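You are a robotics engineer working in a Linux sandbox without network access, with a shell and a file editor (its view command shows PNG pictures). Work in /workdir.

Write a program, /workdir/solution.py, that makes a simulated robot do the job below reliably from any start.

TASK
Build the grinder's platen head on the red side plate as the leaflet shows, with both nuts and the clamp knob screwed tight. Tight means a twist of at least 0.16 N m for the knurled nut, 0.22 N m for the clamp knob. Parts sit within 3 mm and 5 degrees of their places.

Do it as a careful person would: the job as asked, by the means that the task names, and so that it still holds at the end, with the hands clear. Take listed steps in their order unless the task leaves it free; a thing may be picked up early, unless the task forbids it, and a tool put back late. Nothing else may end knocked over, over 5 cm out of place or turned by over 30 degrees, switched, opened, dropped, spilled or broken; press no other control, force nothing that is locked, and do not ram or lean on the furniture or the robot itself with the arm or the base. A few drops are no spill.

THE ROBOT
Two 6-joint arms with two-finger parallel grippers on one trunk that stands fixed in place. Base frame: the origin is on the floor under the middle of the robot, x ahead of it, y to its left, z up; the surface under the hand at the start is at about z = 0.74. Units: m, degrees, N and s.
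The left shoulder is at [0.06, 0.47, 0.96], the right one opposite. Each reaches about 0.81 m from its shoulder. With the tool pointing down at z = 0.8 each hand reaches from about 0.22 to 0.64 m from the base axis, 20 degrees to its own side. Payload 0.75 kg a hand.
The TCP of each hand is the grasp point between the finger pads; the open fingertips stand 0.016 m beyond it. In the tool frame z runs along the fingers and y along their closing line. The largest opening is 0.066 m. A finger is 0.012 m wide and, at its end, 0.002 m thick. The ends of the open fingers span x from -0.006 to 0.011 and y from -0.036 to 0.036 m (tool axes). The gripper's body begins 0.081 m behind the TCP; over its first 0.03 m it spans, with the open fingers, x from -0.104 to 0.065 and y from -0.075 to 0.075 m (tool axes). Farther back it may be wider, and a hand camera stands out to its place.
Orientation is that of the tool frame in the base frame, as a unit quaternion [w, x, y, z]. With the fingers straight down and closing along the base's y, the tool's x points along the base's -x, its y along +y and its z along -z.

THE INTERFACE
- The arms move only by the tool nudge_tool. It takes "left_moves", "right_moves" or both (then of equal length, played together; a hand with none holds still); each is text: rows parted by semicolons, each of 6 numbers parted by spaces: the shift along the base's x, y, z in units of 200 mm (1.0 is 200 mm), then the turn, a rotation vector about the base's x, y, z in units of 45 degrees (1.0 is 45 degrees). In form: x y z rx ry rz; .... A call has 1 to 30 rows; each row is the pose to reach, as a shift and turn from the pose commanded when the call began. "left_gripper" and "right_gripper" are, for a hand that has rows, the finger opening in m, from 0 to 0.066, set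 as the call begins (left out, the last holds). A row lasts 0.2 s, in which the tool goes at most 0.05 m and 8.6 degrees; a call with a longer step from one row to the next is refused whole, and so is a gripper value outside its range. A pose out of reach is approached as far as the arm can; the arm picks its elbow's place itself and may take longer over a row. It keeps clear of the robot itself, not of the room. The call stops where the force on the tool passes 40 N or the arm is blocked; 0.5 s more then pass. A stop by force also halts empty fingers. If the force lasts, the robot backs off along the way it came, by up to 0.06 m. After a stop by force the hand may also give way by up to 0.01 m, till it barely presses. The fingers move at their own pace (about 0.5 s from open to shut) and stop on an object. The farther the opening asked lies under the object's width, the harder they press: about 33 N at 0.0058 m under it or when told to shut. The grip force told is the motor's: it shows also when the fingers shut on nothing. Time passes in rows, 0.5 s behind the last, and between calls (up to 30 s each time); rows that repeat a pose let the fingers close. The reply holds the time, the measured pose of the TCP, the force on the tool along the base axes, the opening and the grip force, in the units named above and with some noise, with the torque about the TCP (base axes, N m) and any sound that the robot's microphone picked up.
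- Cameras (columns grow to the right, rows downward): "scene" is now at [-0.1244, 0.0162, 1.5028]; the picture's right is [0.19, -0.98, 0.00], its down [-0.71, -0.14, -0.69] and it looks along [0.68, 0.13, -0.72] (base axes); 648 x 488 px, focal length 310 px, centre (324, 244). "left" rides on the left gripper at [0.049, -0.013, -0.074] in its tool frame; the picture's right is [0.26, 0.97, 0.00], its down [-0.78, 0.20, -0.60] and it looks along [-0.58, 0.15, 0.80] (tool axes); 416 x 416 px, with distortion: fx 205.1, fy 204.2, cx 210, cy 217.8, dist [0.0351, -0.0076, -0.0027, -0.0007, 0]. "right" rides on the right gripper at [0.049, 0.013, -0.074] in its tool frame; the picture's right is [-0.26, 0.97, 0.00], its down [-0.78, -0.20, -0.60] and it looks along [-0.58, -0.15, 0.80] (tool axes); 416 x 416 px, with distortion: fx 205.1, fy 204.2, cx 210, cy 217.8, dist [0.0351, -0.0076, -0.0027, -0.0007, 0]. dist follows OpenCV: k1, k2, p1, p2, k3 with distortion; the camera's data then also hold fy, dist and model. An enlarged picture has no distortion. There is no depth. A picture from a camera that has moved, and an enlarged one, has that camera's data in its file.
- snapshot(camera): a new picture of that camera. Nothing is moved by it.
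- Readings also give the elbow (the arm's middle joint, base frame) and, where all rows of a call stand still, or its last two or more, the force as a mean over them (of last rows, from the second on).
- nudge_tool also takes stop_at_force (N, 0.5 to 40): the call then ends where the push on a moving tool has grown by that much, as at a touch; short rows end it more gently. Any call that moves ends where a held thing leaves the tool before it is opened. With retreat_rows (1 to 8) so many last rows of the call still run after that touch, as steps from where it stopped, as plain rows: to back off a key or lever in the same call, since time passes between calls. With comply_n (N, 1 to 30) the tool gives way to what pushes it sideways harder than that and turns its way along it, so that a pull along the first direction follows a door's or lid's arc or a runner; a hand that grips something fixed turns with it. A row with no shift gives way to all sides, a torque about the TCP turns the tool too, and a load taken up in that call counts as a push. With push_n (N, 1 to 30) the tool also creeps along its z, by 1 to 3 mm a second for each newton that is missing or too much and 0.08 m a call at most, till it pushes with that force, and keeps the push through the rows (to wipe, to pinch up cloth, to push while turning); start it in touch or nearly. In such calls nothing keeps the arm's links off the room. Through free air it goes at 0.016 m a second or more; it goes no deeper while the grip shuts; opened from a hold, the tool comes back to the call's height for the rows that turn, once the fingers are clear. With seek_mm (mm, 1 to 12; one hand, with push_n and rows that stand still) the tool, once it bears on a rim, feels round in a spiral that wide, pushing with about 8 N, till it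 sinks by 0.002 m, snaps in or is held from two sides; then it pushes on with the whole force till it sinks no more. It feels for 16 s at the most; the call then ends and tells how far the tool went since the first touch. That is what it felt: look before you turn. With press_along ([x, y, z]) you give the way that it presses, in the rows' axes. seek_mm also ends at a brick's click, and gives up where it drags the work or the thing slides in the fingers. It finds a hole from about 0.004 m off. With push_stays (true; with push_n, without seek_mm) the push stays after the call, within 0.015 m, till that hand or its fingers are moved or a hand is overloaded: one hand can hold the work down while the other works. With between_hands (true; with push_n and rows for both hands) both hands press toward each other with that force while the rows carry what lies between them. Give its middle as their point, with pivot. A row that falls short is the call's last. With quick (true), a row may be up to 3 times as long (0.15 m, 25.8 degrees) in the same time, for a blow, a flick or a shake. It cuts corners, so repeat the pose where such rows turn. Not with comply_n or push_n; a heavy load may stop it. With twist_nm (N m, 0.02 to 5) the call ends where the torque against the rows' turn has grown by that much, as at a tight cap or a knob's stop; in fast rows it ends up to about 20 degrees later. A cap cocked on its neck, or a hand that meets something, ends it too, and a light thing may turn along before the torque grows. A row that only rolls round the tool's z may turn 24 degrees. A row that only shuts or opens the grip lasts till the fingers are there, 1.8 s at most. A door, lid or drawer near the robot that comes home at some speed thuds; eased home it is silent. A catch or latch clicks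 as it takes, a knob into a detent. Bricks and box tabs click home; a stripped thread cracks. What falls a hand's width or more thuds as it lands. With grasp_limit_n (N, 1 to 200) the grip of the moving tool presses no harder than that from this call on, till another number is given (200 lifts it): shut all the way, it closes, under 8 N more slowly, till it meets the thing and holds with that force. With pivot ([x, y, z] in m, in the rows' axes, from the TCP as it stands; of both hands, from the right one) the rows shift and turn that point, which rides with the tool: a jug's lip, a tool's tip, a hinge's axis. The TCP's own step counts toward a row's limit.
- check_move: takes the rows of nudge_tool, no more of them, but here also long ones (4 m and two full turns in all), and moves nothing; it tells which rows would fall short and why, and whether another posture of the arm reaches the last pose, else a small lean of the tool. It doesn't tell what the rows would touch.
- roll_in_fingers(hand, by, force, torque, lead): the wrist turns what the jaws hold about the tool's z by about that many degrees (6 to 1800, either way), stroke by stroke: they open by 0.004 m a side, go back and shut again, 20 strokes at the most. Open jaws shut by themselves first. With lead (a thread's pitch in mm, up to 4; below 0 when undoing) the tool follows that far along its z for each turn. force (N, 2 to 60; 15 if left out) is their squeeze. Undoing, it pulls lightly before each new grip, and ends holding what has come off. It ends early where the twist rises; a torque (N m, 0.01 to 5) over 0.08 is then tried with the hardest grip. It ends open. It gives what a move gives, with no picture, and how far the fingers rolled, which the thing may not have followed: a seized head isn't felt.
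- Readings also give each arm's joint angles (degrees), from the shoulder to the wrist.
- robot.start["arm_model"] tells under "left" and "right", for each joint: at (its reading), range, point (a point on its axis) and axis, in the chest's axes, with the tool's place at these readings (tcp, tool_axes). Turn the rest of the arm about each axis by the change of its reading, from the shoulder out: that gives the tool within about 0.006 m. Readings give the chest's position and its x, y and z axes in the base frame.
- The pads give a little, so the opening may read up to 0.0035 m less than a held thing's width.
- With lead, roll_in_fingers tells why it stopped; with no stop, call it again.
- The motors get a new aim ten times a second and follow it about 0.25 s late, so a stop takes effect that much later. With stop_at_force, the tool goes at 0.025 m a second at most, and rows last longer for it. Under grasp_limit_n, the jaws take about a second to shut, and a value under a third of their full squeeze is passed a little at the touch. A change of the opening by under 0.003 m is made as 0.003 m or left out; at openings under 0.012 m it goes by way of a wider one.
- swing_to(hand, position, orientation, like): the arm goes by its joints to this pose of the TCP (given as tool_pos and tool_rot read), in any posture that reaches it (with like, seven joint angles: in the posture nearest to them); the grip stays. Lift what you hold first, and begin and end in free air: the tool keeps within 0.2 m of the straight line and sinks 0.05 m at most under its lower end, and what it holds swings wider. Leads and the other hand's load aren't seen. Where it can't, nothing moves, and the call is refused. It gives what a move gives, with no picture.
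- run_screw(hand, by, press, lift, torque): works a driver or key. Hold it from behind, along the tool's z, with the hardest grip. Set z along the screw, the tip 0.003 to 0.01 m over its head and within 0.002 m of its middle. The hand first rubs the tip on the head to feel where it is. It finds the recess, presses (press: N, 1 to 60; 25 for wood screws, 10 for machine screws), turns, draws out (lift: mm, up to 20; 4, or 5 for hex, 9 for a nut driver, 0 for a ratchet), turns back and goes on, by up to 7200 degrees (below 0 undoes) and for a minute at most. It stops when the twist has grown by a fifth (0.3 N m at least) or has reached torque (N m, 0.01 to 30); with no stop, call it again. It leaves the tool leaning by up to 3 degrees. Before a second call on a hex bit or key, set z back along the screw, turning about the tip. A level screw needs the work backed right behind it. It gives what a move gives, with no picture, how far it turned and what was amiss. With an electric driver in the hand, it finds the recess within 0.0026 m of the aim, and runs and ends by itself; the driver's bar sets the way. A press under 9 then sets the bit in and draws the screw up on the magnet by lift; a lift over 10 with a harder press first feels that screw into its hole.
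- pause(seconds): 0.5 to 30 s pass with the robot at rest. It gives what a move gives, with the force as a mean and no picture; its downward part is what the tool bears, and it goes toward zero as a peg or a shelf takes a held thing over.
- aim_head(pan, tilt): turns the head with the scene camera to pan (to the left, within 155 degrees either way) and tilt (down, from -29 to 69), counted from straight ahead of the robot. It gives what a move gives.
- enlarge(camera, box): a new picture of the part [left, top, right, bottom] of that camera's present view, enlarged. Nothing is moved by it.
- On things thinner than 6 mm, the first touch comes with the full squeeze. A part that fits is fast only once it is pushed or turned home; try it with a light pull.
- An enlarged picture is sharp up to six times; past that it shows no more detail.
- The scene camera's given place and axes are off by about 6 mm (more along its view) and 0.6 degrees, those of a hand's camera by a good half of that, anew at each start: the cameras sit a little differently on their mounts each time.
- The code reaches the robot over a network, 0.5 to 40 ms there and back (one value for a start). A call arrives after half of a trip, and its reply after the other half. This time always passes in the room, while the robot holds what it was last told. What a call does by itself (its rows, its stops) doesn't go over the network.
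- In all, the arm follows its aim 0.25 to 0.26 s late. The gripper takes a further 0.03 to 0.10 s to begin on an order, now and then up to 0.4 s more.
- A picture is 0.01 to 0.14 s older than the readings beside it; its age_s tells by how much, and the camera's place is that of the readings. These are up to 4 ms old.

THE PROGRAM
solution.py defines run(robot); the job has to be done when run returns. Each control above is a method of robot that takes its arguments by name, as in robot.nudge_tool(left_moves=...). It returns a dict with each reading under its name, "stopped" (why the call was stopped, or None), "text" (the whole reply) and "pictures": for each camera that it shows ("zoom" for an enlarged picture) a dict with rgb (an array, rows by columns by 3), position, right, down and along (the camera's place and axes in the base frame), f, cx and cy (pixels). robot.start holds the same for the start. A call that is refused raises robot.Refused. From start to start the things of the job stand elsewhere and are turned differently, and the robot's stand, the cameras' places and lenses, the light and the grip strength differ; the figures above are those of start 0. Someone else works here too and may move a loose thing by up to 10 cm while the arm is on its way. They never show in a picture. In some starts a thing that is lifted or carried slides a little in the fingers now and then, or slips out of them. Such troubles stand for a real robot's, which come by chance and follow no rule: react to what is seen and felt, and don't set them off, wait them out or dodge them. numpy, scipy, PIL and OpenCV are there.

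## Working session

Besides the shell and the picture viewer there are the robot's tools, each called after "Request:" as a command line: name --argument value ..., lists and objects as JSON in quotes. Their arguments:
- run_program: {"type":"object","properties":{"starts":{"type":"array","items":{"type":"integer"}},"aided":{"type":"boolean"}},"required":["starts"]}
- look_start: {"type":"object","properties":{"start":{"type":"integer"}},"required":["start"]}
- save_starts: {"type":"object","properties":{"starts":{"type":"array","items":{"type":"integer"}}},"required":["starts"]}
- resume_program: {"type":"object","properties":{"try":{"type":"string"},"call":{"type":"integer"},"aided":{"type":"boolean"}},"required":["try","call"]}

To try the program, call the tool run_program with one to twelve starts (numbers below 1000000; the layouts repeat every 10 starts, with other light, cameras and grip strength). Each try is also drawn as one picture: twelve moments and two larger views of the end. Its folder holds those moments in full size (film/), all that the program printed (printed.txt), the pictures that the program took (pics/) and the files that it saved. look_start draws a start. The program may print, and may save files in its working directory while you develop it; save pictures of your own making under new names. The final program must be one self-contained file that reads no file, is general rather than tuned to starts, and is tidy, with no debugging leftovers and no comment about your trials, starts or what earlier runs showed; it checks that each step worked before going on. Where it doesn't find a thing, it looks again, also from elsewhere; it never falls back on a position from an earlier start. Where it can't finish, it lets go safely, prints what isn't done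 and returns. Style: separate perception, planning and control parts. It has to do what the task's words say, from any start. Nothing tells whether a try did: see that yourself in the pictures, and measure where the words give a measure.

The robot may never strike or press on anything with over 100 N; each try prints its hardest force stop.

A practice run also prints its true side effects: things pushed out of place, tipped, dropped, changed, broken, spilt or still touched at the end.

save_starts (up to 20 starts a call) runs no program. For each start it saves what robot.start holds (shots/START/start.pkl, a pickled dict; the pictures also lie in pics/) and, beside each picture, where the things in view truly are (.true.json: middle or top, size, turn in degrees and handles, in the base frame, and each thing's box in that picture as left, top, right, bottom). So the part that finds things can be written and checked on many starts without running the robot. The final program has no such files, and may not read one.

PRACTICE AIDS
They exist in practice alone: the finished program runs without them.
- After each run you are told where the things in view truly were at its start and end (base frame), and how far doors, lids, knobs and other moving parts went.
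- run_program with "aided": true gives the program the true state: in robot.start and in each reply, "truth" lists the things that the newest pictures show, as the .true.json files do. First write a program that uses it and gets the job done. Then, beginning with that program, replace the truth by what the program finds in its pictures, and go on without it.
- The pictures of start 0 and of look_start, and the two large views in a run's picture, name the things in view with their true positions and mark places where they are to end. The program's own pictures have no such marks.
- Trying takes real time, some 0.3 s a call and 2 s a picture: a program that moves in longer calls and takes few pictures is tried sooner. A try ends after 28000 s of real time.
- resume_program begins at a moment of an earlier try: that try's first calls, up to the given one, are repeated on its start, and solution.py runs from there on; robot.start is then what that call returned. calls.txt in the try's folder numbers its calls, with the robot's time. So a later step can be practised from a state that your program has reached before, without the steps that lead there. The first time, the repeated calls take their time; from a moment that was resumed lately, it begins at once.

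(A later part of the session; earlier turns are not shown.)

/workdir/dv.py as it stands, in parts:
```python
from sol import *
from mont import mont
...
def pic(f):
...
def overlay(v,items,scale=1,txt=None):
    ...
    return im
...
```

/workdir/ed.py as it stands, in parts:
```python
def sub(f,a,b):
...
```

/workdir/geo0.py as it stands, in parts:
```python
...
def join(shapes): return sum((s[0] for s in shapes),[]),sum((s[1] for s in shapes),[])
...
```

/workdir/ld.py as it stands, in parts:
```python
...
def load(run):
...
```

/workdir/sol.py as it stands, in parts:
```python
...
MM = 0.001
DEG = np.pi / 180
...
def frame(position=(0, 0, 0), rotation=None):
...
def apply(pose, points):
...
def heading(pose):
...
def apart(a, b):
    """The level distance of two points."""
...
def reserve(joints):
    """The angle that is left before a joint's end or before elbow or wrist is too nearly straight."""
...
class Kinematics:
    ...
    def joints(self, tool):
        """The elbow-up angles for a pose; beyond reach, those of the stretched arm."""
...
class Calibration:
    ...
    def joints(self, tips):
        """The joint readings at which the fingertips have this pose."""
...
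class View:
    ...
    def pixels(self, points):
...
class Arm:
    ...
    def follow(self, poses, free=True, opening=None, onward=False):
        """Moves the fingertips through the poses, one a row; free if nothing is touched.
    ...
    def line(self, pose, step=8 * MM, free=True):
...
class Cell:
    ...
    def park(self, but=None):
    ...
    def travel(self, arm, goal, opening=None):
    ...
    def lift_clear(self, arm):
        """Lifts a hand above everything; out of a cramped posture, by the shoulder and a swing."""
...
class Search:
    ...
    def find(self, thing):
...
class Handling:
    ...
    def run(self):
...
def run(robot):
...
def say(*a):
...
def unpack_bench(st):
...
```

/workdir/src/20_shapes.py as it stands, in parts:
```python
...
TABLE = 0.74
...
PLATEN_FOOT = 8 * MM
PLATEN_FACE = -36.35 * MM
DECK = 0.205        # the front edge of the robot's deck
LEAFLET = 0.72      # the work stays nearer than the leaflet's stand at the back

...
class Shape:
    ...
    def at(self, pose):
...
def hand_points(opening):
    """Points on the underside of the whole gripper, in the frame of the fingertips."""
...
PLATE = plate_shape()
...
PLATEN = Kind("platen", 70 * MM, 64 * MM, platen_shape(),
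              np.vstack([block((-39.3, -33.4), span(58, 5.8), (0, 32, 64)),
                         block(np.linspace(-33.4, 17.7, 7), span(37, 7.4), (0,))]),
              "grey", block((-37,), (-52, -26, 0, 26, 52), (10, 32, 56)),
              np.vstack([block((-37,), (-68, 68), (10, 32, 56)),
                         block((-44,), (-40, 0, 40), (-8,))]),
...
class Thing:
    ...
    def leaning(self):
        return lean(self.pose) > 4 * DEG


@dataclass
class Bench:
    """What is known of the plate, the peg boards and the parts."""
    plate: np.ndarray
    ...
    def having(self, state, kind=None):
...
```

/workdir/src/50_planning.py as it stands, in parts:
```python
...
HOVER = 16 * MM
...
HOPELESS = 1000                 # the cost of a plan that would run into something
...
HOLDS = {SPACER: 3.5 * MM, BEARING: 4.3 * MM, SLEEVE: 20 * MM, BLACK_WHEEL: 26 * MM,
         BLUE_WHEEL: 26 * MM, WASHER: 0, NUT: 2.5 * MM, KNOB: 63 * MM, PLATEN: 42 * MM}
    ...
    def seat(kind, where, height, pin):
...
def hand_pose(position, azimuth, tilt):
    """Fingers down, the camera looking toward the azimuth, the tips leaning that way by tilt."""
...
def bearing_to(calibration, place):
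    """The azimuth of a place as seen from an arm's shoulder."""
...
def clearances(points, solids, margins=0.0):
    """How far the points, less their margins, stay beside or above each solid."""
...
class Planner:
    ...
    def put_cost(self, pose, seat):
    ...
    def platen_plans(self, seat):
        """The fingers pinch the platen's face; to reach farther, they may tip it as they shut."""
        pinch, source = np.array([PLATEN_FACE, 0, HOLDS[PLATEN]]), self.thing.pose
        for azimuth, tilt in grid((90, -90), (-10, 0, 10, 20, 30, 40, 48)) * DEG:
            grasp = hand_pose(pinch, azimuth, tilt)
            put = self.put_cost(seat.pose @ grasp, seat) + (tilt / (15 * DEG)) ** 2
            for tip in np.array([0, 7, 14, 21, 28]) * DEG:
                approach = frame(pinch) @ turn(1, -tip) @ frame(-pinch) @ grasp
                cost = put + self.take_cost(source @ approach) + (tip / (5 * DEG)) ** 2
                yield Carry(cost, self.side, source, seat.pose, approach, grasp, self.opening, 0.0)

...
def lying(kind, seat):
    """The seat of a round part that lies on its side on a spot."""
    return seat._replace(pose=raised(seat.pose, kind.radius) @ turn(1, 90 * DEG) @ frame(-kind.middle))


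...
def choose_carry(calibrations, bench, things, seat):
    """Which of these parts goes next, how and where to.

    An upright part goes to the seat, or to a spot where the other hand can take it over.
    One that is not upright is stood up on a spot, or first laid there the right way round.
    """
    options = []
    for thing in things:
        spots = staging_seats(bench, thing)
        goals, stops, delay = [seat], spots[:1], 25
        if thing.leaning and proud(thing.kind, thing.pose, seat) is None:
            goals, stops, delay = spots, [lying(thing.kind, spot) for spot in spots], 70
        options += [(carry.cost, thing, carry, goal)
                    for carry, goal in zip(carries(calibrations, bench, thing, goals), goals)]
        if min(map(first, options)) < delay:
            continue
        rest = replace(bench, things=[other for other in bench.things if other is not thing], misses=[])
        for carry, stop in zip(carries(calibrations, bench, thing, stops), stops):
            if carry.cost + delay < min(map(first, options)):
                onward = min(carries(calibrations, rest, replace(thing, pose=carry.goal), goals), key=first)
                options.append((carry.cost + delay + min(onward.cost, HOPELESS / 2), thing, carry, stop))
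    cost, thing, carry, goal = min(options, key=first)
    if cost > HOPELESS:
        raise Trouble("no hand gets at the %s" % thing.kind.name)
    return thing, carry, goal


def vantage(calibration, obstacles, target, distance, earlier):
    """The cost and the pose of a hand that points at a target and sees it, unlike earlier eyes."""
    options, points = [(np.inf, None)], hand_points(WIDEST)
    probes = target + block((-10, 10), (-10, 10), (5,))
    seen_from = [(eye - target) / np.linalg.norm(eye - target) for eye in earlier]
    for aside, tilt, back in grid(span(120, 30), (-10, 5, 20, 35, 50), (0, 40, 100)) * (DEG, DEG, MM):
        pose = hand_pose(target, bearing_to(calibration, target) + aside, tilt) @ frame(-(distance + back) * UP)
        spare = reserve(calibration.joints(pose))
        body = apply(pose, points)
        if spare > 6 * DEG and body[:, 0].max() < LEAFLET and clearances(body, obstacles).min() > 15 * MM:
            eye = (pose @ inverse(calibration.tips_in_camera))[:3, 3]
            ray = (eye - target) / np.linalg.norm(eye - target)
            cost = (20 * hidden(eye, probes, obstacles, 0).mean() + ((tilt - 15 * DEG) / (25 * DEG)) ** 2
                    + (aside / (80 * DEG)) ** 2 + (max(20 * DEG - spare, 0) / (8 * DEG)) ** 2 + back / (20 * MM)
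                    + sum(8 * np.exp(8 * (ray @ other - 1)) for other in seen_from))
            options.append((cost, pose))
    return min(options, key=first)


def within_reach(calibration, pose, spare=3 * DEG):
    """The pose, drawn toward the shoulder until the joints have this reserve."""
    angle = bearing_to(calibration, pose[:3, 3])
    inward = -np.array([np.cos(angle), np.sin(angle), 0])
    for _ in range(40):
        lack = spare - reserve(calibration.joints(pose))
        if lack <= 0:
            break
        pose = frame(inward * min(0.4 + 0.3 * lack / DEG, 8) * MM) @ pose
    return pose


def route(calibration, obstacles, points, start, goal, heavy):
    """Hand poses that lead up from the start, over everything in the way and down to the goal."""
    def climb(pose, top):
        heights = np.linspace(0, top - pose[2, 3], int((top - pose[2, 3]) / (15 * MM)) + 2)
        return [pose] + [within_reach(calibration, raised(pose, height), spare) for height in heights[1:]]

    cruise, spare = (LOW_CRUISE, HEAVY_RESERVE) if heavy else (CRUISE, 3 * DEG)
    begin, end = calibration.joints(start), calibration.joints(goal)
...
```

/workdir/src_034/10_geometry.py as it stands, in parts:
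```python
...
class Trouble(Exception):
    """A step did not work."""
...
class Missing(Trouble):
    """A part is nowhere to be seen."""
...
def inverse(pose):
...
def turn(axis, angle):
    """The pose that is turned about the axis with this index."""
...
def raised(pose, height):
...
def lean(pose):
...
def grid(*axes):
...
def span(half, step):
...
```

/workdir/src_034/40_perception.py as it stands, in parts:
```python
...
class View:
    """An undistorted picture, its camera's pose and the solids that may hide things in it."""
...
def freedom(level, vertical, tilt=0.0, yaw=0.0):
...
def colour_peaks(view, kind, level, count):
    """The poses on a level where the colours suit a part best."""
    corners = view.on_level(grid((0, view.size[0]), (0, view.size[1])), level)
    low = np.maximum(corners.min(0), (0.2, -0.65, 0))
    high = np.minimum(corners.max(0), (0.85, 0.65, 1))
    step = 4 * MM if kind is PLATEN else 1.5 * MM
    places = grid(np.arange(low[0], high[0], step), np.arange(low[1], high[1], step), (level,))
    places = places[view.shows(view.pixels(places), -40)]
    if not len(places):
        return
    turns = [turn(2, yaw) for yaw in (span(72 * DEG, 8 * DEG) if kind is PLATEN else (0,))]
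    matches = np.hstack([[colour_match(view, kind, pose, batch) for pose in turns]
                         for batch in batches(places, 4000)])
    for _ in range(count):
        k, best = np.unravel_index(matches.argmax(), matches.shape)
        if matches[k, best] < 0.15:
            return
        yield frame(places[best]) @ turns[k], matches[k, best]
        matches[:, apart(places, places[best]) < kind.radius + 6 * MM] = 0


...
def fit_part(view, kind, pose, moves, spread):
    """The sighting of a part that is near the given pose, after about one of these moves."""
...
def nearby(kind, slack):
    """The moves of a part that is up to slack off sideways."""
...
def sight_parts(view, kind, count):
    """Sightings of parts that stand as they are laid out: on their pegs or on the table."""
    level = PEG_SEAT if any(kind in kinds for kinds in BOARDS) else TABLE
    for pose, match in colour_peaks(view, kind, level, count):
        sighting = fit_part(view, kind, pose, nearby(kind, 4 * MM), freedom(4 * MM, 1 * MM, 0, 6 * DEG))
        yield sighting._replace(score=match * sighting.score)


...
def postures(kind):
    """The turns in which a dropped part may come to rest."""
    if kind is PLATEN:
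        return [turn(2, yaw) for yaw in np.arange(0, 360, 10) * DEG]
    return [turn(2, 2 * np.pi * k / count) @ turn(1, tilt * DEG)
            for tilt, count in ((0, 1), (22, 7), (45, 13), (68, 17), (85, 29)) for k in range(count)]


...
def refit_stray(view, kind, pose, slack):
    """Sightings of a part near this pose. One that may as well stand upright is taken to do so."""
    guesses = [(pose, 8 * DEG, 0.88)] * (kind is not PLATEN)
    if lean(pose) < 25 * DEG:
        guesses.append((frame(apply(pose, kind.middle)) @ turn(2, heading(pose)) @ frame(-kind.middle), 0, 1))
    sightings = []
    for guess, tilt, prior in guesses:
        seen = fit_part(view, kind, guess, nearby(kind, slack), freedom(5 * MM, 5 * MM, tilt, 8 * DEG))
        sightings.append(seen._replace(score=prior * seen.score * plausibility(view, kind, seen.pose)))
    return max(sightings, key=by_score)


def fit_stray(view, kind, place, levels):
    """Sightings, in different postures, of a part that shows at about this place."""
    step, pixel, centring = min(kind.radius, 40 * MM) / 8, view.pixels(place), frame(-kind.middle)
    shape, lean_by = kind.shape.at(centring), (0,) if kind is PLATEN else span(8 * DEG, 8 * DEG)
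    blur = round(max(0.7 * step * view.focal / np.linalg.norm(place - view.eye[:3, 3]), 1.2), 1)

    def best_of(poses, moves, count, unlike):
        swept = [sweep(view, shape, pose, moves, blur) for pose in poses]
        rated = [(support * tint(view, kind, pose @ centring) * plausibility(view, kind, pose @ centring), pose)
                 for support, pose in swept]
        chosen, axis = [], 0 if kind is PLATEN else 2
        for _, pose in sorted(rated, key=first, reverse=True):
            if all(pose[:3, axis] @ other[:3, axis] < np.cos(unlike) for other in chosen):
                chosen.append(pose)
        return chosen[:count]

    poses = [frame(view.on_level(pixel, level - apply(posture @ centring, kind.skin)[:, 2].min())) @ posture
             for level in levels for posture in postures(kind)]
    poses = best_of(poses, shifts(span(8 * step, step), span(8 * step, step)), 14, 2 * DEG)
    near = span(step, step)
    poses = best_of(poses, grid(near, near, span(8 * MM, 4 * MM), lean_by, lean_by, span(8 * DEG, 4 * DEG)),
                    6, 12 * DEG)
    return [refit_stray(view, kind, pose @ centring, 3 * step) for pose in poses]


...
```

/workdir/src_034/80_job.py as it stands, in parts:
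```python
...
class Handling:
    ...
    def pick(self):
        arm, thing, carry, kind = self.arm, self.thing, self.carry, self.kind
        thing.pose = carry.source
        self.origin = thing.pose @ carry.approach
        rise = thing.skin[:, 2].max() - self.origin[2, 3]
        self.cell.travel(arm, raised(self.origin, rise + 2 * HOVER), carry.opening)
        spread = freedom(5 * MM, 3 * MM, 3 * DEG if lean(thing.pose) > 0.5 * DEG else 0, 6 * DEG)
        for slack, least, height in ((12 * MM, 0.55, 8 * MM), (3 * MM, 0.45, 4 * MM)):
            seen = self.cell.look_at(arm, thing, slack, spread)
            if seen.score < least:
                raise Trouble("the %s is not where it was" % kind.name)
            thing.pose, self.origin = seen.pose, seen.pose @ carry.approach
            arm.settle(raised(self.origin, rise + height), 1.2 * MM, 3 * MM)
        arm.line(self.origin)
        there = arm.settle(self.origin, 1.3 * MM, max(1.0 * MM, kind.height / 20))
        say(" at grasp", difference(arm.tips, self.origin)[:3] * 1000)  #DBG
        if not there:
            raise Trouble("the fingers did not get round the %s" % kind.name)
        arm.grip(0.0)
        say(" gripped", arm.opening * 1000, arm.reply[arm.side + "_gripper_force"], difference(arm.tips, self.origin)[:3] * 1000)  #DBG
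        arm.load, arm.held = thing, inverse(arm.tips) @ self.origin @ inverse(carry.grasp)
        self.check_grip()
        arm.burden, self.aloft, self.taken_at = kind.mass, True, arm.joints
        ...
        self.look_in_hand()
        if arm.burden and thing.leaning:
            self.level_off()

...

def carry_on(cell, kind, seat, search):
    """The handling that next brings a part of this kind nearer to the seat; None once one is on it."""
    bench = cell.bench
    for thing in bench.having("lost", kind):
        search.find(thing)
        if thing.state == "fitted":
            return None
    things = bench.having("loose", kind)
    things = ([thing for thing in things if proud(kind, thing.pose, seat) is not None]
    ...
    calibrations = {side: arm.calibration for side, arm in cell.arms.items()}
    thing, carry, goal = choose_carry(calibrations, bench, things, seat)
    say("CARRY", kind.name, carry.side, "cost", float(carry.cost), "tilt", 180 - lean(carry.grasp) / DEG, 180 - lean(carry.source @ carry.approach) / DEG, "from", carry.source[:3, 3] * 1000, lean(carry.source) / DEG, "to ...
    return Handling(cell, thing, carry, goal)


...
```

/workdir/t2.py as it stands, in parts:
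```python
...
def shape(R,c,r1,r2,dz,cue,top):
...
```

View /tmp/a.jpg

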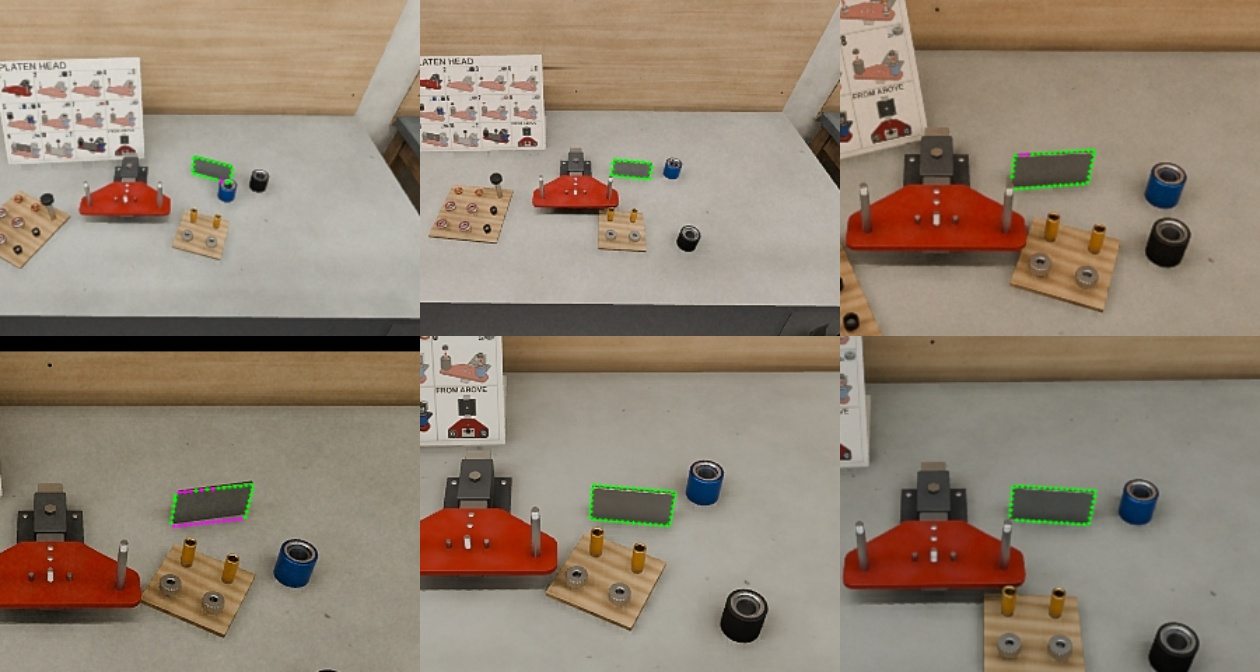

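```bash
cd /workdir && python3 - <<'EOF'
from ed import sub
sub('src/40_perception.py','''    for pose, match in colour_peaks(view, kind, level, count):
        sighting = fit_part(view, kind, pose, nearby(kind, 4 * MM), freedom(4 * MM, 1 * MM, 0, 6 * DEG))''','''    moves = nearby(kind, (12 if kind is PLATEN else 4) * MM)
    for pose, match in colour_peaks(view, kind, level, count):
        sighting = fit_part(view, kind, pose, moves, freedom(4 * MM, 1 * MM, 0, 6 * DEG))''')
EOF
python3 build.py; cat > sv1.py <<'EOF'
# survey of the platen on saved tiles
from dv import *
import multiprocessing as mp,re
def one(run):
    st=pickle.load(open(sorted(glob.glob('%s/ck*_spacer.pkl'%run))[0],'rb')); b=unpack_bench(st)
    out=[]
    for f in sorted(glob.glob('%s/pics/0[01]*_zoom.png'%run))[2:12]:
        p=pic(f[:-4])
        if p['position'][2]<1.4: continue
        v=View(p,st['scene']['gains']); v.eye=st['job']['scene_eye']; v.screens=PLATE.at(b.plate).solids
        out+=list(sight_parts(v,PLATEN,5))
    out.sort(key=by_score,reverse=True); s=out[0]
    other=[o for o in out if apart(o.pose[:3,3],s.pose[:3,3])>.04]
    return '%s %.2f q%.2f %s %d next %.2f'%(run[-3:],s.score,s.quality,(s.pose[:2,3]*1e3).round(),heading(s.pose)/DEG,other[0].score if other else 0)
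R=sorted(glob.glob('runs/03[234]_*'),key=lambda r:r[-1])
print(' | '.join(mp.Pool(2).map(one,R)))
EOF
time python3 sv1.py
```

```text
520 0.87 q1.00 [ 649. -166.] -6 next 0.33 | 500 0.94 q1.00 [ 679. -178.] -6 next 0.28 | 540 0.87 q1.00 [ 655. -187.] -6 next 0.30 | 510 0.64 q0.90 [ 645. -180.] -6 next 0.28 | 530 0.84 q1.00 [ 654. -176.] -6 next 0.30 | 521 1.00 q1.00 [ 669. -161.] 4 next 0.36 | 531 0.98 q1.00 [ 651. -179.] 3 next 0.34 | 541 0.98 q1.00 [ 661. -175.] 3 next 0.29 | 511 0.73 q0.83 [ 668. -163.] 4 next 0.33 | 501 1.00 q1.00 [ 662. -161.] 4 next 0.28 | 512 0.99 q1.00 [ 620. -194.] 2 next 0.28 | 532 0.93 q1.00 [ 625. -193.] 2 next 0.34 | 502 1.00 q1.00 [ 630. -201.] 2 next 0.32 | 522 0.99 q1.00 [ 617. -189.] 3 next 0.34 | 513 0.99 q1.00 [ 639. -125.] -6 next 0.31 | 533 1.00 q1.00 [ 628. -126.] -6 next 0.34 | 503 0.92 q1.00 [ 638. -129.] -6 next 0.38 | 514 0.94 q0.96 [ 695. -144.] -21 next 0.32 | 504 0.32 q0.53 [811. 245.] -13 next 0.27 | 524 0.86 q0.96 [ 685. -146.] -21 next 0.33 | 534 0.85 q0.96 [ 696. -166.] -22 next 0.32 | 505 0.93 q1.00 [ 713. -241.] 10 next 0.30 | 515 0.86 q0.98 [ 727. -238.] 10 next 0.33 | 535 0.70 q0.86 [ 707. -236.] 11 next 0.35 | 536 1.00 q1.00 [605. -79.] 3 next 0.37 | 516 0.88 q1.00 [621. -72.] 3 next 0.30 | 506 1.00 q1.00 [624. -87.] 2 next 0.37 | 537 1.00 q1.00 [660. -84.] -13 next 0.38 | 507 1.00 q1.00 [644. -74.] -12 next 0.37 | 517 1.00 q1.00 [640. -77.] -13 next 0.29 | 538 0.99 q1.00 [645. -77.] -9 next 0.36 | 508 0.99 q1.00 [635. -72.] -9 next 0.40 | 518 0.96 q1.00 [652. -75.] -9 next 0.33 | 519 1.00 q1.00 [ 661. -100.] -23 next 0.33 | 509 1.00 q1.00 [648. -90.] -23 next 0.40 | 539 1.00 q1.00 [ 661. -106.] -23 next 0.38
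real	2m4.500s
user	3m41.476s
sys	0m0.404s
```

```bash
cd /workdir && cat > /tmp/pf.py <<'EOF'
import sys; sys.path.insert(0,'/workdir')
from dv import *
ims=[]
for run in ('032_start504','032_start510','034_start535'):
    st=pickle.load(open(sorted(glob.glob('runs/%s/ck*_spacer.pkl'%run))[0],'rb')); b=unpack_bench(st)
    out=[]
    for f in sorted(glob.glob('runs/%s/pics/0[01]*_zoom.png'%run))[2:12]:
        p=pic(f[:-4])
        if p['position'][2]<1.4: continue
        v=View(p,st['scene']['gains']); v.eye=st['job']['scene_eye']; v.screens=PLATE.at(b.plate).solids
        for pose,match in colour_peaks(v,PLATEN,TABLE,5):
            s=fit_part(v,PLATEN,pose,nearby(PLATEN,12*MM),freedom(4*MM,1*MM,0,6*DEG))
            if s.pose[0,3]>.58 and -.3<s.pose[1,3]<-.03: out.append((s.score*match,match,s.quality,s.score,s.pose,v,f[-12:-9],pose))
    out.sort(key=lambda o:o[1],reverse=True)
    print(run,[(o[6],round(float(o[1]),2),round(float(o[2]),2),round(float(o[3]),2),(o[4][:2,3]*1e3).round().tolist(),(o[7][:2,3]*1e3).round().tolist(),round(heading(o[4])/DEG),round(heading(o[7])/DEG)) for o in out[:4]])
    for o in out[:2]:
        im=overlay(o[5],[(PLATEN.shape,o[4])]); c=o[5].pixels(apply(o[4],PLATEN.middle)).astype(int)
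        im=cv2.copyMakeBorder(im,150,150,150,150,0)[c[1]+30:c[1]+270,c[0]:c[0]+300]; ims.append(cv2.resize(im,None,fx=1.4,fy=1.4))
while len(ims)<6: ims.append(ims[0]*0)
cv2.imwrite('/tmp/a.jpg',np.vstack([np.hstack(ims[::2]),np.hstack(ims[1::2])]))
EOF
python3 /tmp/pf.py
```

```text
032_start504 [('014', 0.81, 0.32, 0.32, [650.0, -146.0], [653.0, -141.0], -57, -56), ('013', 0.81, 0.28, 0.28, [650.0, -146.0], [657.0, -144.0], -57, -56), ('013', 0.77, 0.25, 0.25, [622.0, -245.0], [617.0, -256.0], 16, 8), ('008', 0.76, 0.32, 0.32, [619.0, -241.0], [616.0, -253.0], 18, 8)]
032_start510 [('013', 0.71, 0.9, 0.9, [645.0, -180.0], [630.0, -178.0], -7, -16), ('013', 0.65, 0.25, 0.25, [605.0, -83.0], [618.0, -94.0], 81, 64), ('014', 0.65, 0.39, 0.39, [640.0, -187.0], [622.0, -182.0], -18, -24), ('014', 0.65, 0.24, 0.24, [603.0, -83.0], [618.0, -94.0], 80, 64)]
034_start535 [('013', 0.82, 0.86, 0.86, [707.0, -236.0], [692.0, -235.0], 11, 0), ('012', 0.64, 0.36, 0.36, [688.0, -234.0], [680.0, -242.0], 35, 48), ('012', 0.55, 0.36, 0.33, [582.0, -298.0], [588.0, -310.0], 18, 32), ('008', 0.52, 0.31, 0.31, [585.0, -299.0], [584.0, -309.0], 19, 32)]
```

View /tmp/a.jpg

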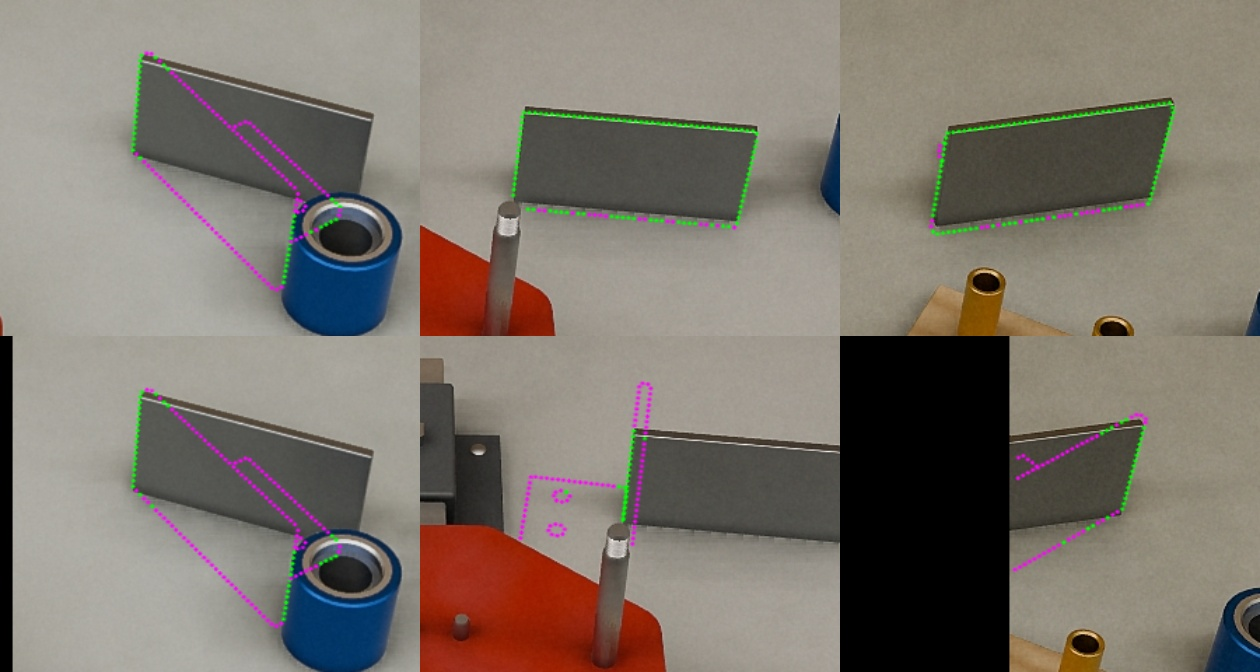

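```bash
cd /workdir && python3 - <<'EOF'
from ed import sub
sub('src/40_perception.py','''    for _ in range(count):
        k, best = np.unravel_index(matches.argmax(), matches.shape)
        if matches[k, best] < 0.15:
            return
        yield frame(places[best]) @ turns[k], matches[k, best]
        matches[:, apart(places, places[best]) < kind.radius + 6 * MM] = 0
''','''    for _ in range(count * (3 if kind is PLATEN else 1)):
        k, best = np.unravel_index(matches.argmax(), matches.shape)
        if matches[k, best] < (0.35 if kind is PLATEN else 0.15):
            return
        yield frame(places[best]) @ turns[k], matches[k, best]
        matches[max(k - 2, 0):k + 3, apart(places, places[best]) < kind.radius + 6 * MM] = 0
''')
EOF
python3 build.py; time python3 sv1.py
```

```text
520 0.87 q1.00 [ 649. -166.] -6 next 0.33 | 500 0.94 q1.00 [ 679. -178.] -6 next 0.28 | 540 0.87 q1.00 [ 655. -187.] -6 next 0.30 | 510 0.69 q1.00 [ 649. -182.] -6 next 0.32 | 530 0.84 q1.00 [ 654. -176.] -6 next 0.31 | 521 1.00 q1.00 [ 669. -161.] 4 next 0.36 | 531 0.98 q1.00 [ 651. -179.] 3 next 0.34 | 541 0.98 q1.00 [ 661. -175.] 3 next 0.29 | 511 0.73 q0.83 [ 668. -163.] 4 next 0.37 | 501 1.00 q1.00 [ 662. -161.] 4 next 0.39 | 512 0.99 q1.00 [ 620. -194.] 2 next 0.31 | 532 0.93 q1.00 [ 625. -193.] 2 next 0.34 | 502 1.00 q1.00 [ 630. -201.] 2 next 0.34 | 522 0.99 q1.00 [ 617. -189.] 3 next 0.35 | 513 0.99 q1.00 [ 639. -125.] -6 next 0.31 | 533 1.00 q1.00 [ 628. -126.] -6 next 0.38 | 503 0.92 q1.00 [ 638. -129.] -6 next 0.38 | 514 0.94 q0.96 [ 695. -144.] -21 next 0.32 | 504 0.68 q0.95 [ 689. -150.] -21 next 0.32 | 524 0.86 q0.96 [ 685. -146.] -21 next 0.35 | 534 0.85 q0.96 [ 696. -166.] -22 next 0.34 | 505 0.93 q1.00 [ 713. -241.] 10 next 0.33 | 515 0.86 q0.98 [ 727. -238.]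 10 next 0.33 | 535 0.70 q0.86 [ 707. -236.] 11 next 0.35 | 536 1.00 q1.00 [605. -79.] 3 next 0.37 | 516 0.88 q1.00 [621. -72.] 3 next 0.30 | 506 1.00 q1.00 [624. -87.] 2 next 0.41 | 537 1.00 q1.00 [660. -84.] -13 next 0.38 | 507 1.00 q1.00 [644. -74.] -12 next 0.37 | 517 1.00 q1.00 [640. -77.] -13 next 0.37 | 538 0.99 q1.00 [645. -77.] -9 next 0.36 | 508 0.99 q1.00 [635. -72.] -9 next 0.40 | 518 0.96 q1.00 [652. -75.] -9 next 0.34 | 519 1.00 q1.00 [ 661. -100.] -23 next 0.34 | 509 1.00 q1.00 [648. -90.] -23 next 0.40 | 539 1.00 q1.00 [ 661. -106.] -23 next 0.38
real	3m5.902s
user	5m35.052s
sys	0m0.243s
```

```bash
cd /workdir && cat src/10_geometry.py | sed -n 1,146p; grep -l "LANDED platen.*\], \(90\|74\)," runs/029_*/log.txt; sed -n 1,58p src/90_dbg.py | cut -c1-180
```

```text
"""Builds the platen head of a belt grinder with two arms.

The parts are, in order: geometry, the shapes of the things, the arm model, perception,
planning, control and the job. Lengths are in metres, and poses are 4x4 matrices in the base
frame. A hand's pose is that of the point midway between its fingertips.
"""
from collections import namedtuple
from contextlib import suppress
from dataclasses import dataclass, field, replace
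from functools import lru_cache
from itertools import islice
from operator import attrgetter, itemgetter
import pickle, time  #DBG

import cv2
import numpy as np
from scipy.spatial import ConvexHull
from scipy.spatial.transform import Rotation

MM = 0.001
DEG = np.pi / 180
UP = np.array([0.0, 0.0, 1.0])
first = itemgetter(0)
by_score = attrgetter("score")


class Trouble(Exception):
    """A step did not work."""


class Stopped(Trouble):
    """A move was cut short by a force, or by a part that left the fingers."""


class OutOfReach(Trouble):
    """A move was not begun, as it would take a joint to its end."""


class UpsideDown(Trouble):
    """A nut that has tumbled does not take to its thread."""


class Missing(Trouble):
    """A part is nowhere to be seen."""


# ======================================================================================
# Geometry
# ======================================================================================

def frame(position=(0, 0, 0), rotation=None):
    pose = np.eye(4)
    pose[:3, 3] = position
    if rotation is not None:
        pose[:3, :3] = rotation
    return pose


def inverse(pose):
    return frame(-pose[:3, :3].T @ pose[:3, 3], pose[:3, :3].T)


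def apply(pose, points):
    return points @ pose[:3, :3].T + pose[:3, 3]


def twist(x):
    """The pose with the shift x[:3] and the rotation vector x[3:]."""
    return frame(x[:3], Rotation.from_rotvec(x[3:]).as_matrix())


def turn(axis, angle):
    """The pose that is turned about the axis with this index."""
    i, j = (axis + 1) % 3, (axis + 2) % 3
    pose = np.eye(4)
    pose[i, i] = pose[j, j] = np.cos(angle)
    pose[j, i] = np.sin(angle)
    pose[i, j] = -pose[j, i]
    return pose


def raised(pose, height):
    return frame(UP * height) @ pose


def difference(a, b):
    """The shift and the turn, in base axes, that lead from pose b to pose a."""
    return np.r_[a[:3, 3] - b[:3, 3], Rotation.from_matrix(a[:3, :3] @ b[:3, :3].T).as_rotvec()]


def displaced(pose, x):
    """The pose shifted by x[:3] and turned about its own origin by x[3:], in base axes."""
    return frame(pose[:3, 3] + x[:3], Rotation.from_rotvec(x[3:]).as_matrix() @ pose[:3, :3])


def between(a, b, step, angle):
    """Evenly spaced poses after a, up to and including b."""
    x = difference(b, a)
    count = int(np.ceil(max(np.linalg.norm(x[:3]) / step, np.linalg.norm(x[3:]) / angle, 1)))
    return [displaced(a, x * k / count) for k in range(1, count + 1)]


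def heading(pose):
    return np.arctan2(pose[1, 0], pose[0, 0])


def lean(pose):
    return np.arccos(np.clip(pose[2, 2], -1, 1))


def unspun(pose, like):
    """A round part's pose, turned about the part's own axis to be as near as may be to another."""
    rest = pose[:3, :3].T @ like[:3, :3]
    return pose @ turn(2, np.arctan2(rest[1, 0] - rest[0, 1], rest[0, 0] + rest[1, 1]))


def apart(a, b):
    """The level distance of two points."""
    return np.linalg.norm(np.asarray(a)[..., :2] - np.asarray(b)[..., :2], axis=-1)


def grid(*axes):
    return np.stack(np.meshgrid(*axes, indexing="ij"), -1).reshape(-1, len(axes))


def span(half, step):
    count = int(round(half / step))
    return np.arange(-count, count + 1) * step


def lathe(profile, centre=(0, 0), sides=48):
    """Points on the circles (radius, height) about an upright axis; given in mm."""
    angles = np.arange(sides) * 2 * np.pi / sides
    circle = np.c_[np.cos(angles), np.sin(angles)]
    return MM * np.vstack([np.c_[circle * r + centre, np.full(sides, z)] for r, z in profile])


def drum(radius, chamfer, height, foot=0):
    top = foot + height
    return lathe([(radius - chamfer, foot), (radius, foot + chamfer),
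                  (radius, top - chamfer), (radius - chamfer, top)])


def block(xs, ys, zs):
    """The points of a lattice; given in mm."""
    return MM * grid(xs, ys, zs)
runs/029_start417/log.txt
runs/029_start418/log.txt
LOG = []
T0 = time.time()
def note(what, **kw):
    if 'reply' in kw: kw['reply'] = {k: v for k, v in kw['reply'].items() if k not in ('pictures', 'arm_model')}
    LOG.append(dict(kw, what=what, call=CALLS[0]))
CALLS = [0]
TRUTH = {}
def say(*a):
    with np.printoptions(suppress=True, precision=1, linewidth=200, floatmode='fixed'):
        s = ' '.join([str(CALLS[0])] + [('%.2f' % x if isinstance(x, float) else str(x)) for x in a])
    open('log.txt', 'a').write(s + '\n')
def show(v, items, txt=''):
    im = v.rgb[..., ::-1].copy()
    for shape, pose in items:
        e = visible_edges(v, shape, pose)
        if len(e.points) == 0: continue
        px = v.pixels(apply(pose, e.points)); o, w = edge_offsets(v, px, e, 2)
        for u, g in zip(px, (abs(o) < 1.2) & (w > .2)):
            cv2.circle(im, tuple(int(a) for a in np.round(u * 8)), 5, (0, 255, 0) if g else (255, 0, 255), -1, cv2.LINE_AA, 3)
    note('view', tag=txt, eye=v.eye, focal=v.focal, centre=v.centre, screens=v.screens if 'part' in txt else None, poses=[p for _, p in items])
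    cv2.putText(im, '%d %s' % (CALLS[0], txt), (2, 14), 0, 0.5, (0, 255, 255), 1)
    cv2.imwrite('v%04d_%s.jpg' % (CALLS[0], txt.split(' ')[0]), im, [1, 88])
def show_strays(v, S, tag):
    if v is None: return say(' ', tag, 'no view')
    show(v, [(s.kind.shape, s.pose) for s in S[:1]], '%s %.2f' % (tag, S[0].score if S else 0))
    say(' ', tag, [(round(float(s.score), 2), (apply(s.pose, s.kind.middle) * 1000).round().astype(int).tolist(), int(lean(s.pose) / DEG)) for s in S[:3]])
BUDGET = [2600]
class Overrun(BaseException): pass
class Spy:
    def __init__(s, r): s._r = r; s.start = r.start; s.Refused = r.Refused
    def __getattr__(s, n):
        f = getattr(s._r, n)
        def g(**kw):
            if CALLS[0] > BUDGET[0]: save(); raise Overrun()
            r = f(**kw); CALLS[0] += 1
            if 'truth' in r: TRUTH['now'] = r['truth']; note('truth', truth=r['truth'])
            if r.get('stopped'): say('STOPPED', r['stopped'])
            t = r.get('text', '')
            for l in t.splitlines():
                if any(k in l.lower() for k in ('sound', 'hear', 'thud', 'click', 'crack', 'short', 'reach')): say('TEXT', l[:200])
            return r
        return g
def save(): pickle.dump(LOG, open('log.pkl', 'wb'))
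JOB = []
NAMES = {'short spacer': SPACER, 'sealed bearing': BEARING, 'distance sleeve': SLEEVE, 'rubber tyred wheel': BLACK_WHEEL, 'blue idler wheel': BLUE_WHEEL, 'thrust washer': WASHER, '
def true_pose(arm, thing):
    if 'now' not in TRUTH: return
    pose = arm.tips @ arm.held if arm else thing.pose
    c = apply(pose, np.array([-0.0108 * (thing.kind is PLATEN), 0, thing.kind.height / 2]))
    P = JOB[0].bench.plate[:3, 3]; c = c + [0.49 - P[0], 0.1 * (P[1] > 0.05) - P[1], 0]
    T = [t for t in TRUTH['now'] if NAMES.get(t['name']) is thing.kind]
    if T:
        t = min(T, key=lambda t: np.linalg.norm(t['centre'] - c))
        say('   truth', (t['centre'] - c) * 1000, 'tilt', t['tilt'], 'mine', lean(pose) / DEG, 'at', t['centre'])
KINDS = {k.name: k for k in STOCK}
def pack(job):
    b = job.bench
    cam = lambda c: dict(gains=c.gains, lens={k: getattr(c.lens, k) for k in ('focal', 'centre', 'size')})
```

```bash
cd /workdir && python3 - <<'EOF'
from ed import sub
# shapes
sub('src/20_shapes.py','''PLATEN_FACE = -36.35 * MM
''','''PLATEN_FACE = -36.35 * MM
PLATEN_HEEL = frame((-39.3 * MM, 0, 0))     # the edge over which the platen tips onto its face
''')
sub('src/20_shapes.py','''        return lean(self.pose) > 4 * DEG
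''','''        return lean(self.pose) > 4 * DEG

    @property
    def fallen(self):
        return lean(self.pose) > 50 * DEG
''')
# perception
sub('src/40_perception.py','''        return [turn(2, yaw) for yaw in np.arange(0, 360, 10) * DEG]
''','''        tilts = DEG * np.array([(0, 0), (18, 0), (-18, 0), (0, 15), (0, -15), (-72, 0), (-90, 0), (-106, 0)])
        return [turn(2, yaw) @ turn(1, pitch) @ turn(0, roll)
                for yaw in np.arange(0, 360, 10) * DEG for pitch, roll in tilts]
''')
sub('src/40_perception.py','''    guesses = [(pose, 8 * DEG, 0.88)] * (kind is not PLATEN)
''','''    guesses = [(pose, 8 * DEG, 0.88)]
''')
sub('src/40_perception.py','''    shape, lean_by = kind.shape.at(centring), (0,) if kind is PLATEN else span(8 * DEG, 8 * DEG)
''','''    shape, lean_by = kind.shape.at(centring), span(8 * DEG, 8 * DEG)
''')
sub('src/40_perception.py','''        chosen, axis = [], 0 if kind is PLATEN else 2
        for _, pose in sorted(rated, key=first, reverse=True):
            if all(pose[:3, axis] @ other[:3, axis] < np.cos(unlike) for other in chosen):
''','''        chosen, axes = [], [0, 2] if kind is PLATEN else [2]
        for _, pose in sorted(rated, key=first, reverse=True):
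            if all((pose[:3, axes] * other[:3, axes]).sum(0).min() < np.cos(unlike) for other in chosen):
''')
# planning
sub('src/50_planning.py','''        """The fingers pinch the platen's face; to reach farther, they may tip it as they shut."""
        pinch, source = np.array([PLATEN_FACE, 0, HOLDS[PLATEN]]), self.thing.pose
        for azimuth, tilt in grid((90, -90), (-10, 0, 10, 20, 30, 40, 48)) * DEG:
            grasp = hand_pose(pinch, azimuth, tilt)
            put = self.put_cost(seat.pose @ grasp, seat) + (tilt / (15 * DEG)) ** 2
            for tip in np.array([0, 7, 14, 21, 28]) * DEG:
                approach = frame(pinch) @ turn(1, -tip) @ frame(-pinch) @ grasp
''','''        """The fingers pinch whichever wall stands up; to reach farther, they may tip it as they shut."""
        pinch, source = frame((PLATEN_FACE, 0, HOLDS[PLATEN])), self.thing.pose
        if self.thing.fallen:
            pinch = frame((-4 * MM, 0, PLATEN_FOOT / 2)) @ turn(1, 90 * DEG)
        for azimuth, tilt in grid((90, -90), (-10, 0, 10, 20, 30, 40, 48)) * DEG:
            grasp = pinch @ hand_pose((0, 0, 0), azimuth, tilt)
            put = self.put_cost(seat.pose @ grasp, seat) + (tilt / (15 * DEG)) ** 2
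            for tip in np.array([0, 7, 14, 21, 28]) * DEG:
                approach = pinch @ turn(1, -tip) @ inverse(pinch) @ grasp
''')
sub('src/50_planning.py','''    """The seat of a round part that lies on its side on a spot."""
''','''    """The seat of a part that lies on a spot: the platen on its face, a round part on its side."""
    if kind is PLATEN:
        return seat._replace(pose=seat.pose @ turn(1, -90 * DEG) @ inverse(PLATEN_HEEL))
''')
sub('src/50_planning.py','''    One that is not upright is stood up on a spot, or first laid there the right way round.
    """
''','''    One that is not upright is stood up on a spot, or first laid there the right way round.
    """
''')
sub('src/50_planning.py','''    cost, thing, carry, goal = min(options, key=first)
    if cost > HOPELESS:
        raise Trouble("no hand gets at the %s" % thing.kind.name)
    return thing, carry, goal
''','''    return min(options, key=first)


def righting_push(calibration, obstacles, fallen):
    """The cost and the poses of a push, with shut fingers on its foot, that tips the platen upright."""
    def tipped(angle):
        return fallen @ PLATEN_HEEL @ turn(1, angle) @ inverse(PLATEN_HEEL)

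    angles = np.linspace(-25 * DEG, lean(fallen) - 25 * DEG, 18)
    places = [apply(tipped(angle), MM * np.array([7, 0, 10])) for angle in angles]
    upright, points, options = tipped(lean(fallen)), hand_points(0.0), [(np.inf, None)]
    for aside, tilt in grid(span(90, 30), (0, 12, 24, 36, 48)) * DEG:
        poses = [hand_pose(place, bearing_to(calibration, places[0]) + aside, tilt) for place in places]
        poses.insert(0, raised(poses[0], 2 * HOVER))
        spare = min(reserve(calibration.joints(poses[k])) for k in (0, 1, -1))
        room = min(clearances(apply(poses[k], points), obstacles + PLATEN.shape.at(pose).solids).min()
                   for k, pose in ((1, fallen), (-1, upright)))
        if spare > 6 * DEG and room > 3 * MM:
            options.append(((tilt / (20 * DEG)) ** 2 + (aside / (80 * DEG)) ** 2 + 20 * MM / room, poses))
    blocked = clearances(apply(upright, PLATEN.skin), obstacles).min() < -12 * MM
    return options[0] if blocked else min(options, key=first)
''')
# job
sub('src/80_job.py','''        if arm.burden and thing.leaning:
''','''        if arm.burden and thing.leaning and not thing.fallen:
''')
sub('src/80_job.py','''def carry_on(cell, kind, seat, search):
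    """The handling that next brings a part of this kind nearer to the seat; None once one is on it."""
    bench = cell.bench
    for thing in bench.having("lost", kind):
        search.find(thing)
        if thing.state == "fitted":
            return None
''','''def stand_up(cell, platen, search):
    """Tips a platen that lies on its face back onto its foot, where there is room for that."""
    obstacles = cell.bench.obstacles(platen)
    _, poses, arm = min(((*righting_push(arm.calibration, obstacles, platen.pose), arm)
                         for arm in cell.arms.values()), key=first)
    say("PUSH", arm.side, poses and (poses[1][:3, 3] * 1000, poses[-1][:3, 3] * 1000, 180 - lean(poses[0]) / DEG))  #DBG
    if poses:
        cell.park(but=arm)
        cell.travel(arm, poses[0], 0.0)
        platen.state = "lost"
        arm.line(poses[1])
        arm.follow(poses[2:], free=False)
        cell.lift_clear(arm)
        search.find(platen)


def carry_on(cell, kind, seat, search):
    """The handling that next brings a part of this kind nearer to the seat; None once one is on it."""
    bench = cell.bench
    for thing in bench.having("lost", kind):
        search.find(thing)
        if thing.state == "fitted":
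            return None
    for thing in bench.having("loose", kind):
        if kind is PLATEN and thing.fallen:
            stand_up(cell, thing, search)
''')
sub('src/80_job.py','''    thing, carry, goal = choose_carry(calibrations, bench, things, seat)
''','''    cost, thing, carry, goal = choose_carry(calibrations, bench, things, seat)
    if cost > HOPELESS:
        thing.state = "lost"
        raise Missing("no hand gets at the %s" % kind.name)
''')
sub('src/10_geometry.py','''    """A part is nowhere to be seen."""''','''    """A part is not seen anywhere that a hand can take it from."""''')
EOF
sed -i 's/try: thing,carry,goal=choose_carry(C,b,b.having(.loose.,kind),seat)/try:\n                cost,thing,carry,goal=choose_carry(C,b,b.having("loose",kind),seat)\n                if cost>HOPELESS: raise Trouble()/' pl7.py
python3 build.py; grep -n "" runs/029_start417/log.txt | sed -n '/DROP platen/,$p' | cut -c1-170 | head -40;  grep -n "" runs/029_start418/log.txt | sed -n '/DROP platen/,$p' | cut -c1-170 | head -24; ls runs/029_start417 | tail -22 | tr '\n' ' '; ls runs/029_start417/pics | tail -30 | tr '\n' ' '
```

```text
577:919 DROP platen cut 12 of 31 at [533.0 -48.5 909.2]
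578:920 TEXT heard: thud
579:923 LANDED platen [([0.569, -0.197, 0.769], 90, -149.0)]
580:923 TROUBLE injected
581:936  hint 0.47 [ 598.7 -235.0  736.9] 0.00
582:938   close [(0.41, [577, -213, 782], 0), (0.38, [577, -212, 782], 0), (0.38, [577, -213, 782], 0)]
583:940   second [(0.48, [584, -212, 790], 0)]
584:940    truth [-17.1  -7.6 -21.0] tilt 90 mine 0.00 at [0.569, -0.197, 0.769]
585:940  hint 0.60 [747.0 333.6 756.2] 0.00
586:943   close [(0.57, [719, 392, 777], 0), (0.54, [762, 375, 779], 0), (0.54, [719, 352, 781], 0)]
587:945   second [(0.6, [720, 363, 778], 0)]
588:945    truth [-192.4 -562.9   -8.7] tilt 90 mine 0.00 at [0.569, -0.197, 0.769]
589:945 CARRY platen left cost 32.06 tilt 10.00 29.60 from [756.4 366.3 745.7] 0.00 to [488.2  99.5 796.0] 0.00 0.17 stroke 0.00
590:948  look platen 0.45 tint 1.00 [ 0.2 12.7  2.5] [ 0.0 -0.0 -9.2]
591:948 TROUBLE the platen is not where it was
592:960  hint 0.61 [746.9 333.5 756.2] 0.00
593:962   close [(0.54, [715, 317, 790], 0), (0.54, [751, 310, 796], 0), (0.52, [731, 328, 770], 0)]
594:964   second [(0.54, [706, 335, 790], 0)]
595:964    truth [-178.0 -535.2  -20.5] tilt 90 mine 0.00 at [0.569, -0.197, 0.769]
596:964  hint 0.58 [736.5 483.7 752.2] 0.00
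597:967   close [(0.55, [743, 431, 768], 0), (0.47, [738, 434, 771], 0), (0.45, [696, 483, 793], 0)]
598:969   second [(0.55, [710, 383, 785], 0)]
599:969    truth [-181.7 -583.6  -16.1] tilt 90 mine 0.00 at [0.569, -0.197, 0.769]
600:971   wide [(0.71, [820, 392, 785], 0), (0.7, [815, 392, 787], 0), (0.62, [696, 480, 795], 0)]
601:971  hint 0.71 [852.6 376.1 752.8] 0.00
602:973   close [(0.61, [780, 387, 781], 0), (0.53, [779, 343, 787], 0), (0.45, [790, 388, 783], 0)]
603:975   second [(0.59, [789, 371, 788], 0)]
604:975    truth [-260.0 -561.8  -19.3] tilt 90 mine 0.00 at [0.569, -0.197, 0.769]
605:975 TROUBLE no hand gets at the platen
606:975 TROUBLE no hand gets at the platen
607:975 TROUBLE no hand gets at the platen
608:975 TROUBLE no hand gets at the platen
609:975 TROUBLE no hand gets at the platen
610:975 TROUBLE no hand gets at the platen
611:975 RESULT FAILED platen no hand gets at the platen
612:977 LEFT platen [([0.569, -0.197, 0.769], 90, -149.0)]
613:977 END real 2503 s
532:848 DROP platen cut 5 of 31 at [ 605.6 -109.6  864.9]
533:849 TEXT heard: thud
534:852 LANDED platen [([0.522, -0.122, 0.776], 74, -89.0)]
535:852 TROUBLE injected
536:865  hint 0.64 [ 523.7 -114.5  748.7] 0.00
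537:867   close [(0.33, [470, -60, 777], 0), (0.3, [471, -55, 769], 0), (0.29, [480, -93, 791], 0)]
538:867  hint 0.64 [732.1 211.8 752.9] 0.00
539:870   close [(0.6, [690, 222, 792], 0), (0.58, [691, 223, 791], 0), (0.51, [728, 217, 793], 0)]
540:872   second [(0.5, [698, 231, 793], 0)]
541:872    truth [-199.2 -353.1  -17.2] tilt 74 mine 0.00 at [0.522, -0.122, 0.776]
542:875   wide [(0.41, [526, -118, 779], 0), (0.4, [527, -118, 777], 0), (0.34, [548, -99, 780], 0)]
543:877   wide [(0.54, [543, -71, 793], 0), (0.53, [545, -57, 776], 0), (0.51, [550, -74, 795], 0)]
544:877  hint 0.54 [551.1 -35.2 760.6] 0.00
545:881   close [(0.39, [504, -67, 776], 0), (0.39, [502, -108, 767], 0), (0.36, [510, -72, 769], 0)]
546:885   wide [(0.53, [723, 68, 771], 0), (0.5, [652, 58, 769], 0), (0.48, [573, 94, 833], 0)]
547:885  hint 0.53 [711.4 102.0 739.1] 0.00
548:888   close [(0.27, [780, 121, 794], 0), (0.26, [712, 159, 777], 0), (0.24, [724, 110, 782], 0)]
549:888  hint 0.50 [650.7  94.0 737.5] 0.00
550:890   close [(0.36, [661, 48, 767], 0), (0.18, [643, 51, 767], 0), (0.13, [688, 10, 768], 0)]
551:893   wide [(0.43, [789, -100, 790], 0), (0.42, [866, -194, 772], 0), (0.4, [791, -102, 789], 0)]
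552:896   wide [(0.32, [730, -49, 789], 0), (0.29, [744, -60, 777], 0), (0.29, [760, -72, 772], 0)]
553:899   wide [(0.6, [528, -27, 832], 0), (0.56, [481, -126, 781], 0), (0.48, [475, -143, 788], 0)]
554:899  hint 0.60 [527.3   9.1 800.3] 0.00
555:901   close [(0.41, [551, -94, 778], 0), (0.38, [517, 7, 902], 0), (0.35, [551, -23, 771], 0)]
v0876_part.jpg v0882_part.jpg v0887_part.jpg v0891_fix.jpg v0892_part.jpg v0907_part.jpg v0909_part.jpg v0912_part.jpg v0916_part.jpg v0917_part.jpg v0938_close.jpg v0940_second.jpg v0943_close.jpg v0945_second.jpg v0948_part.jpg v0962_close.jpg v0964_second.jpg v0967_close.jpg v0969_second.jpg v0971_wide.jpg v0973_close.jpg v0975_second.jpg ls: cannot access 'runs/029_start417/pics': No such file or directory
```

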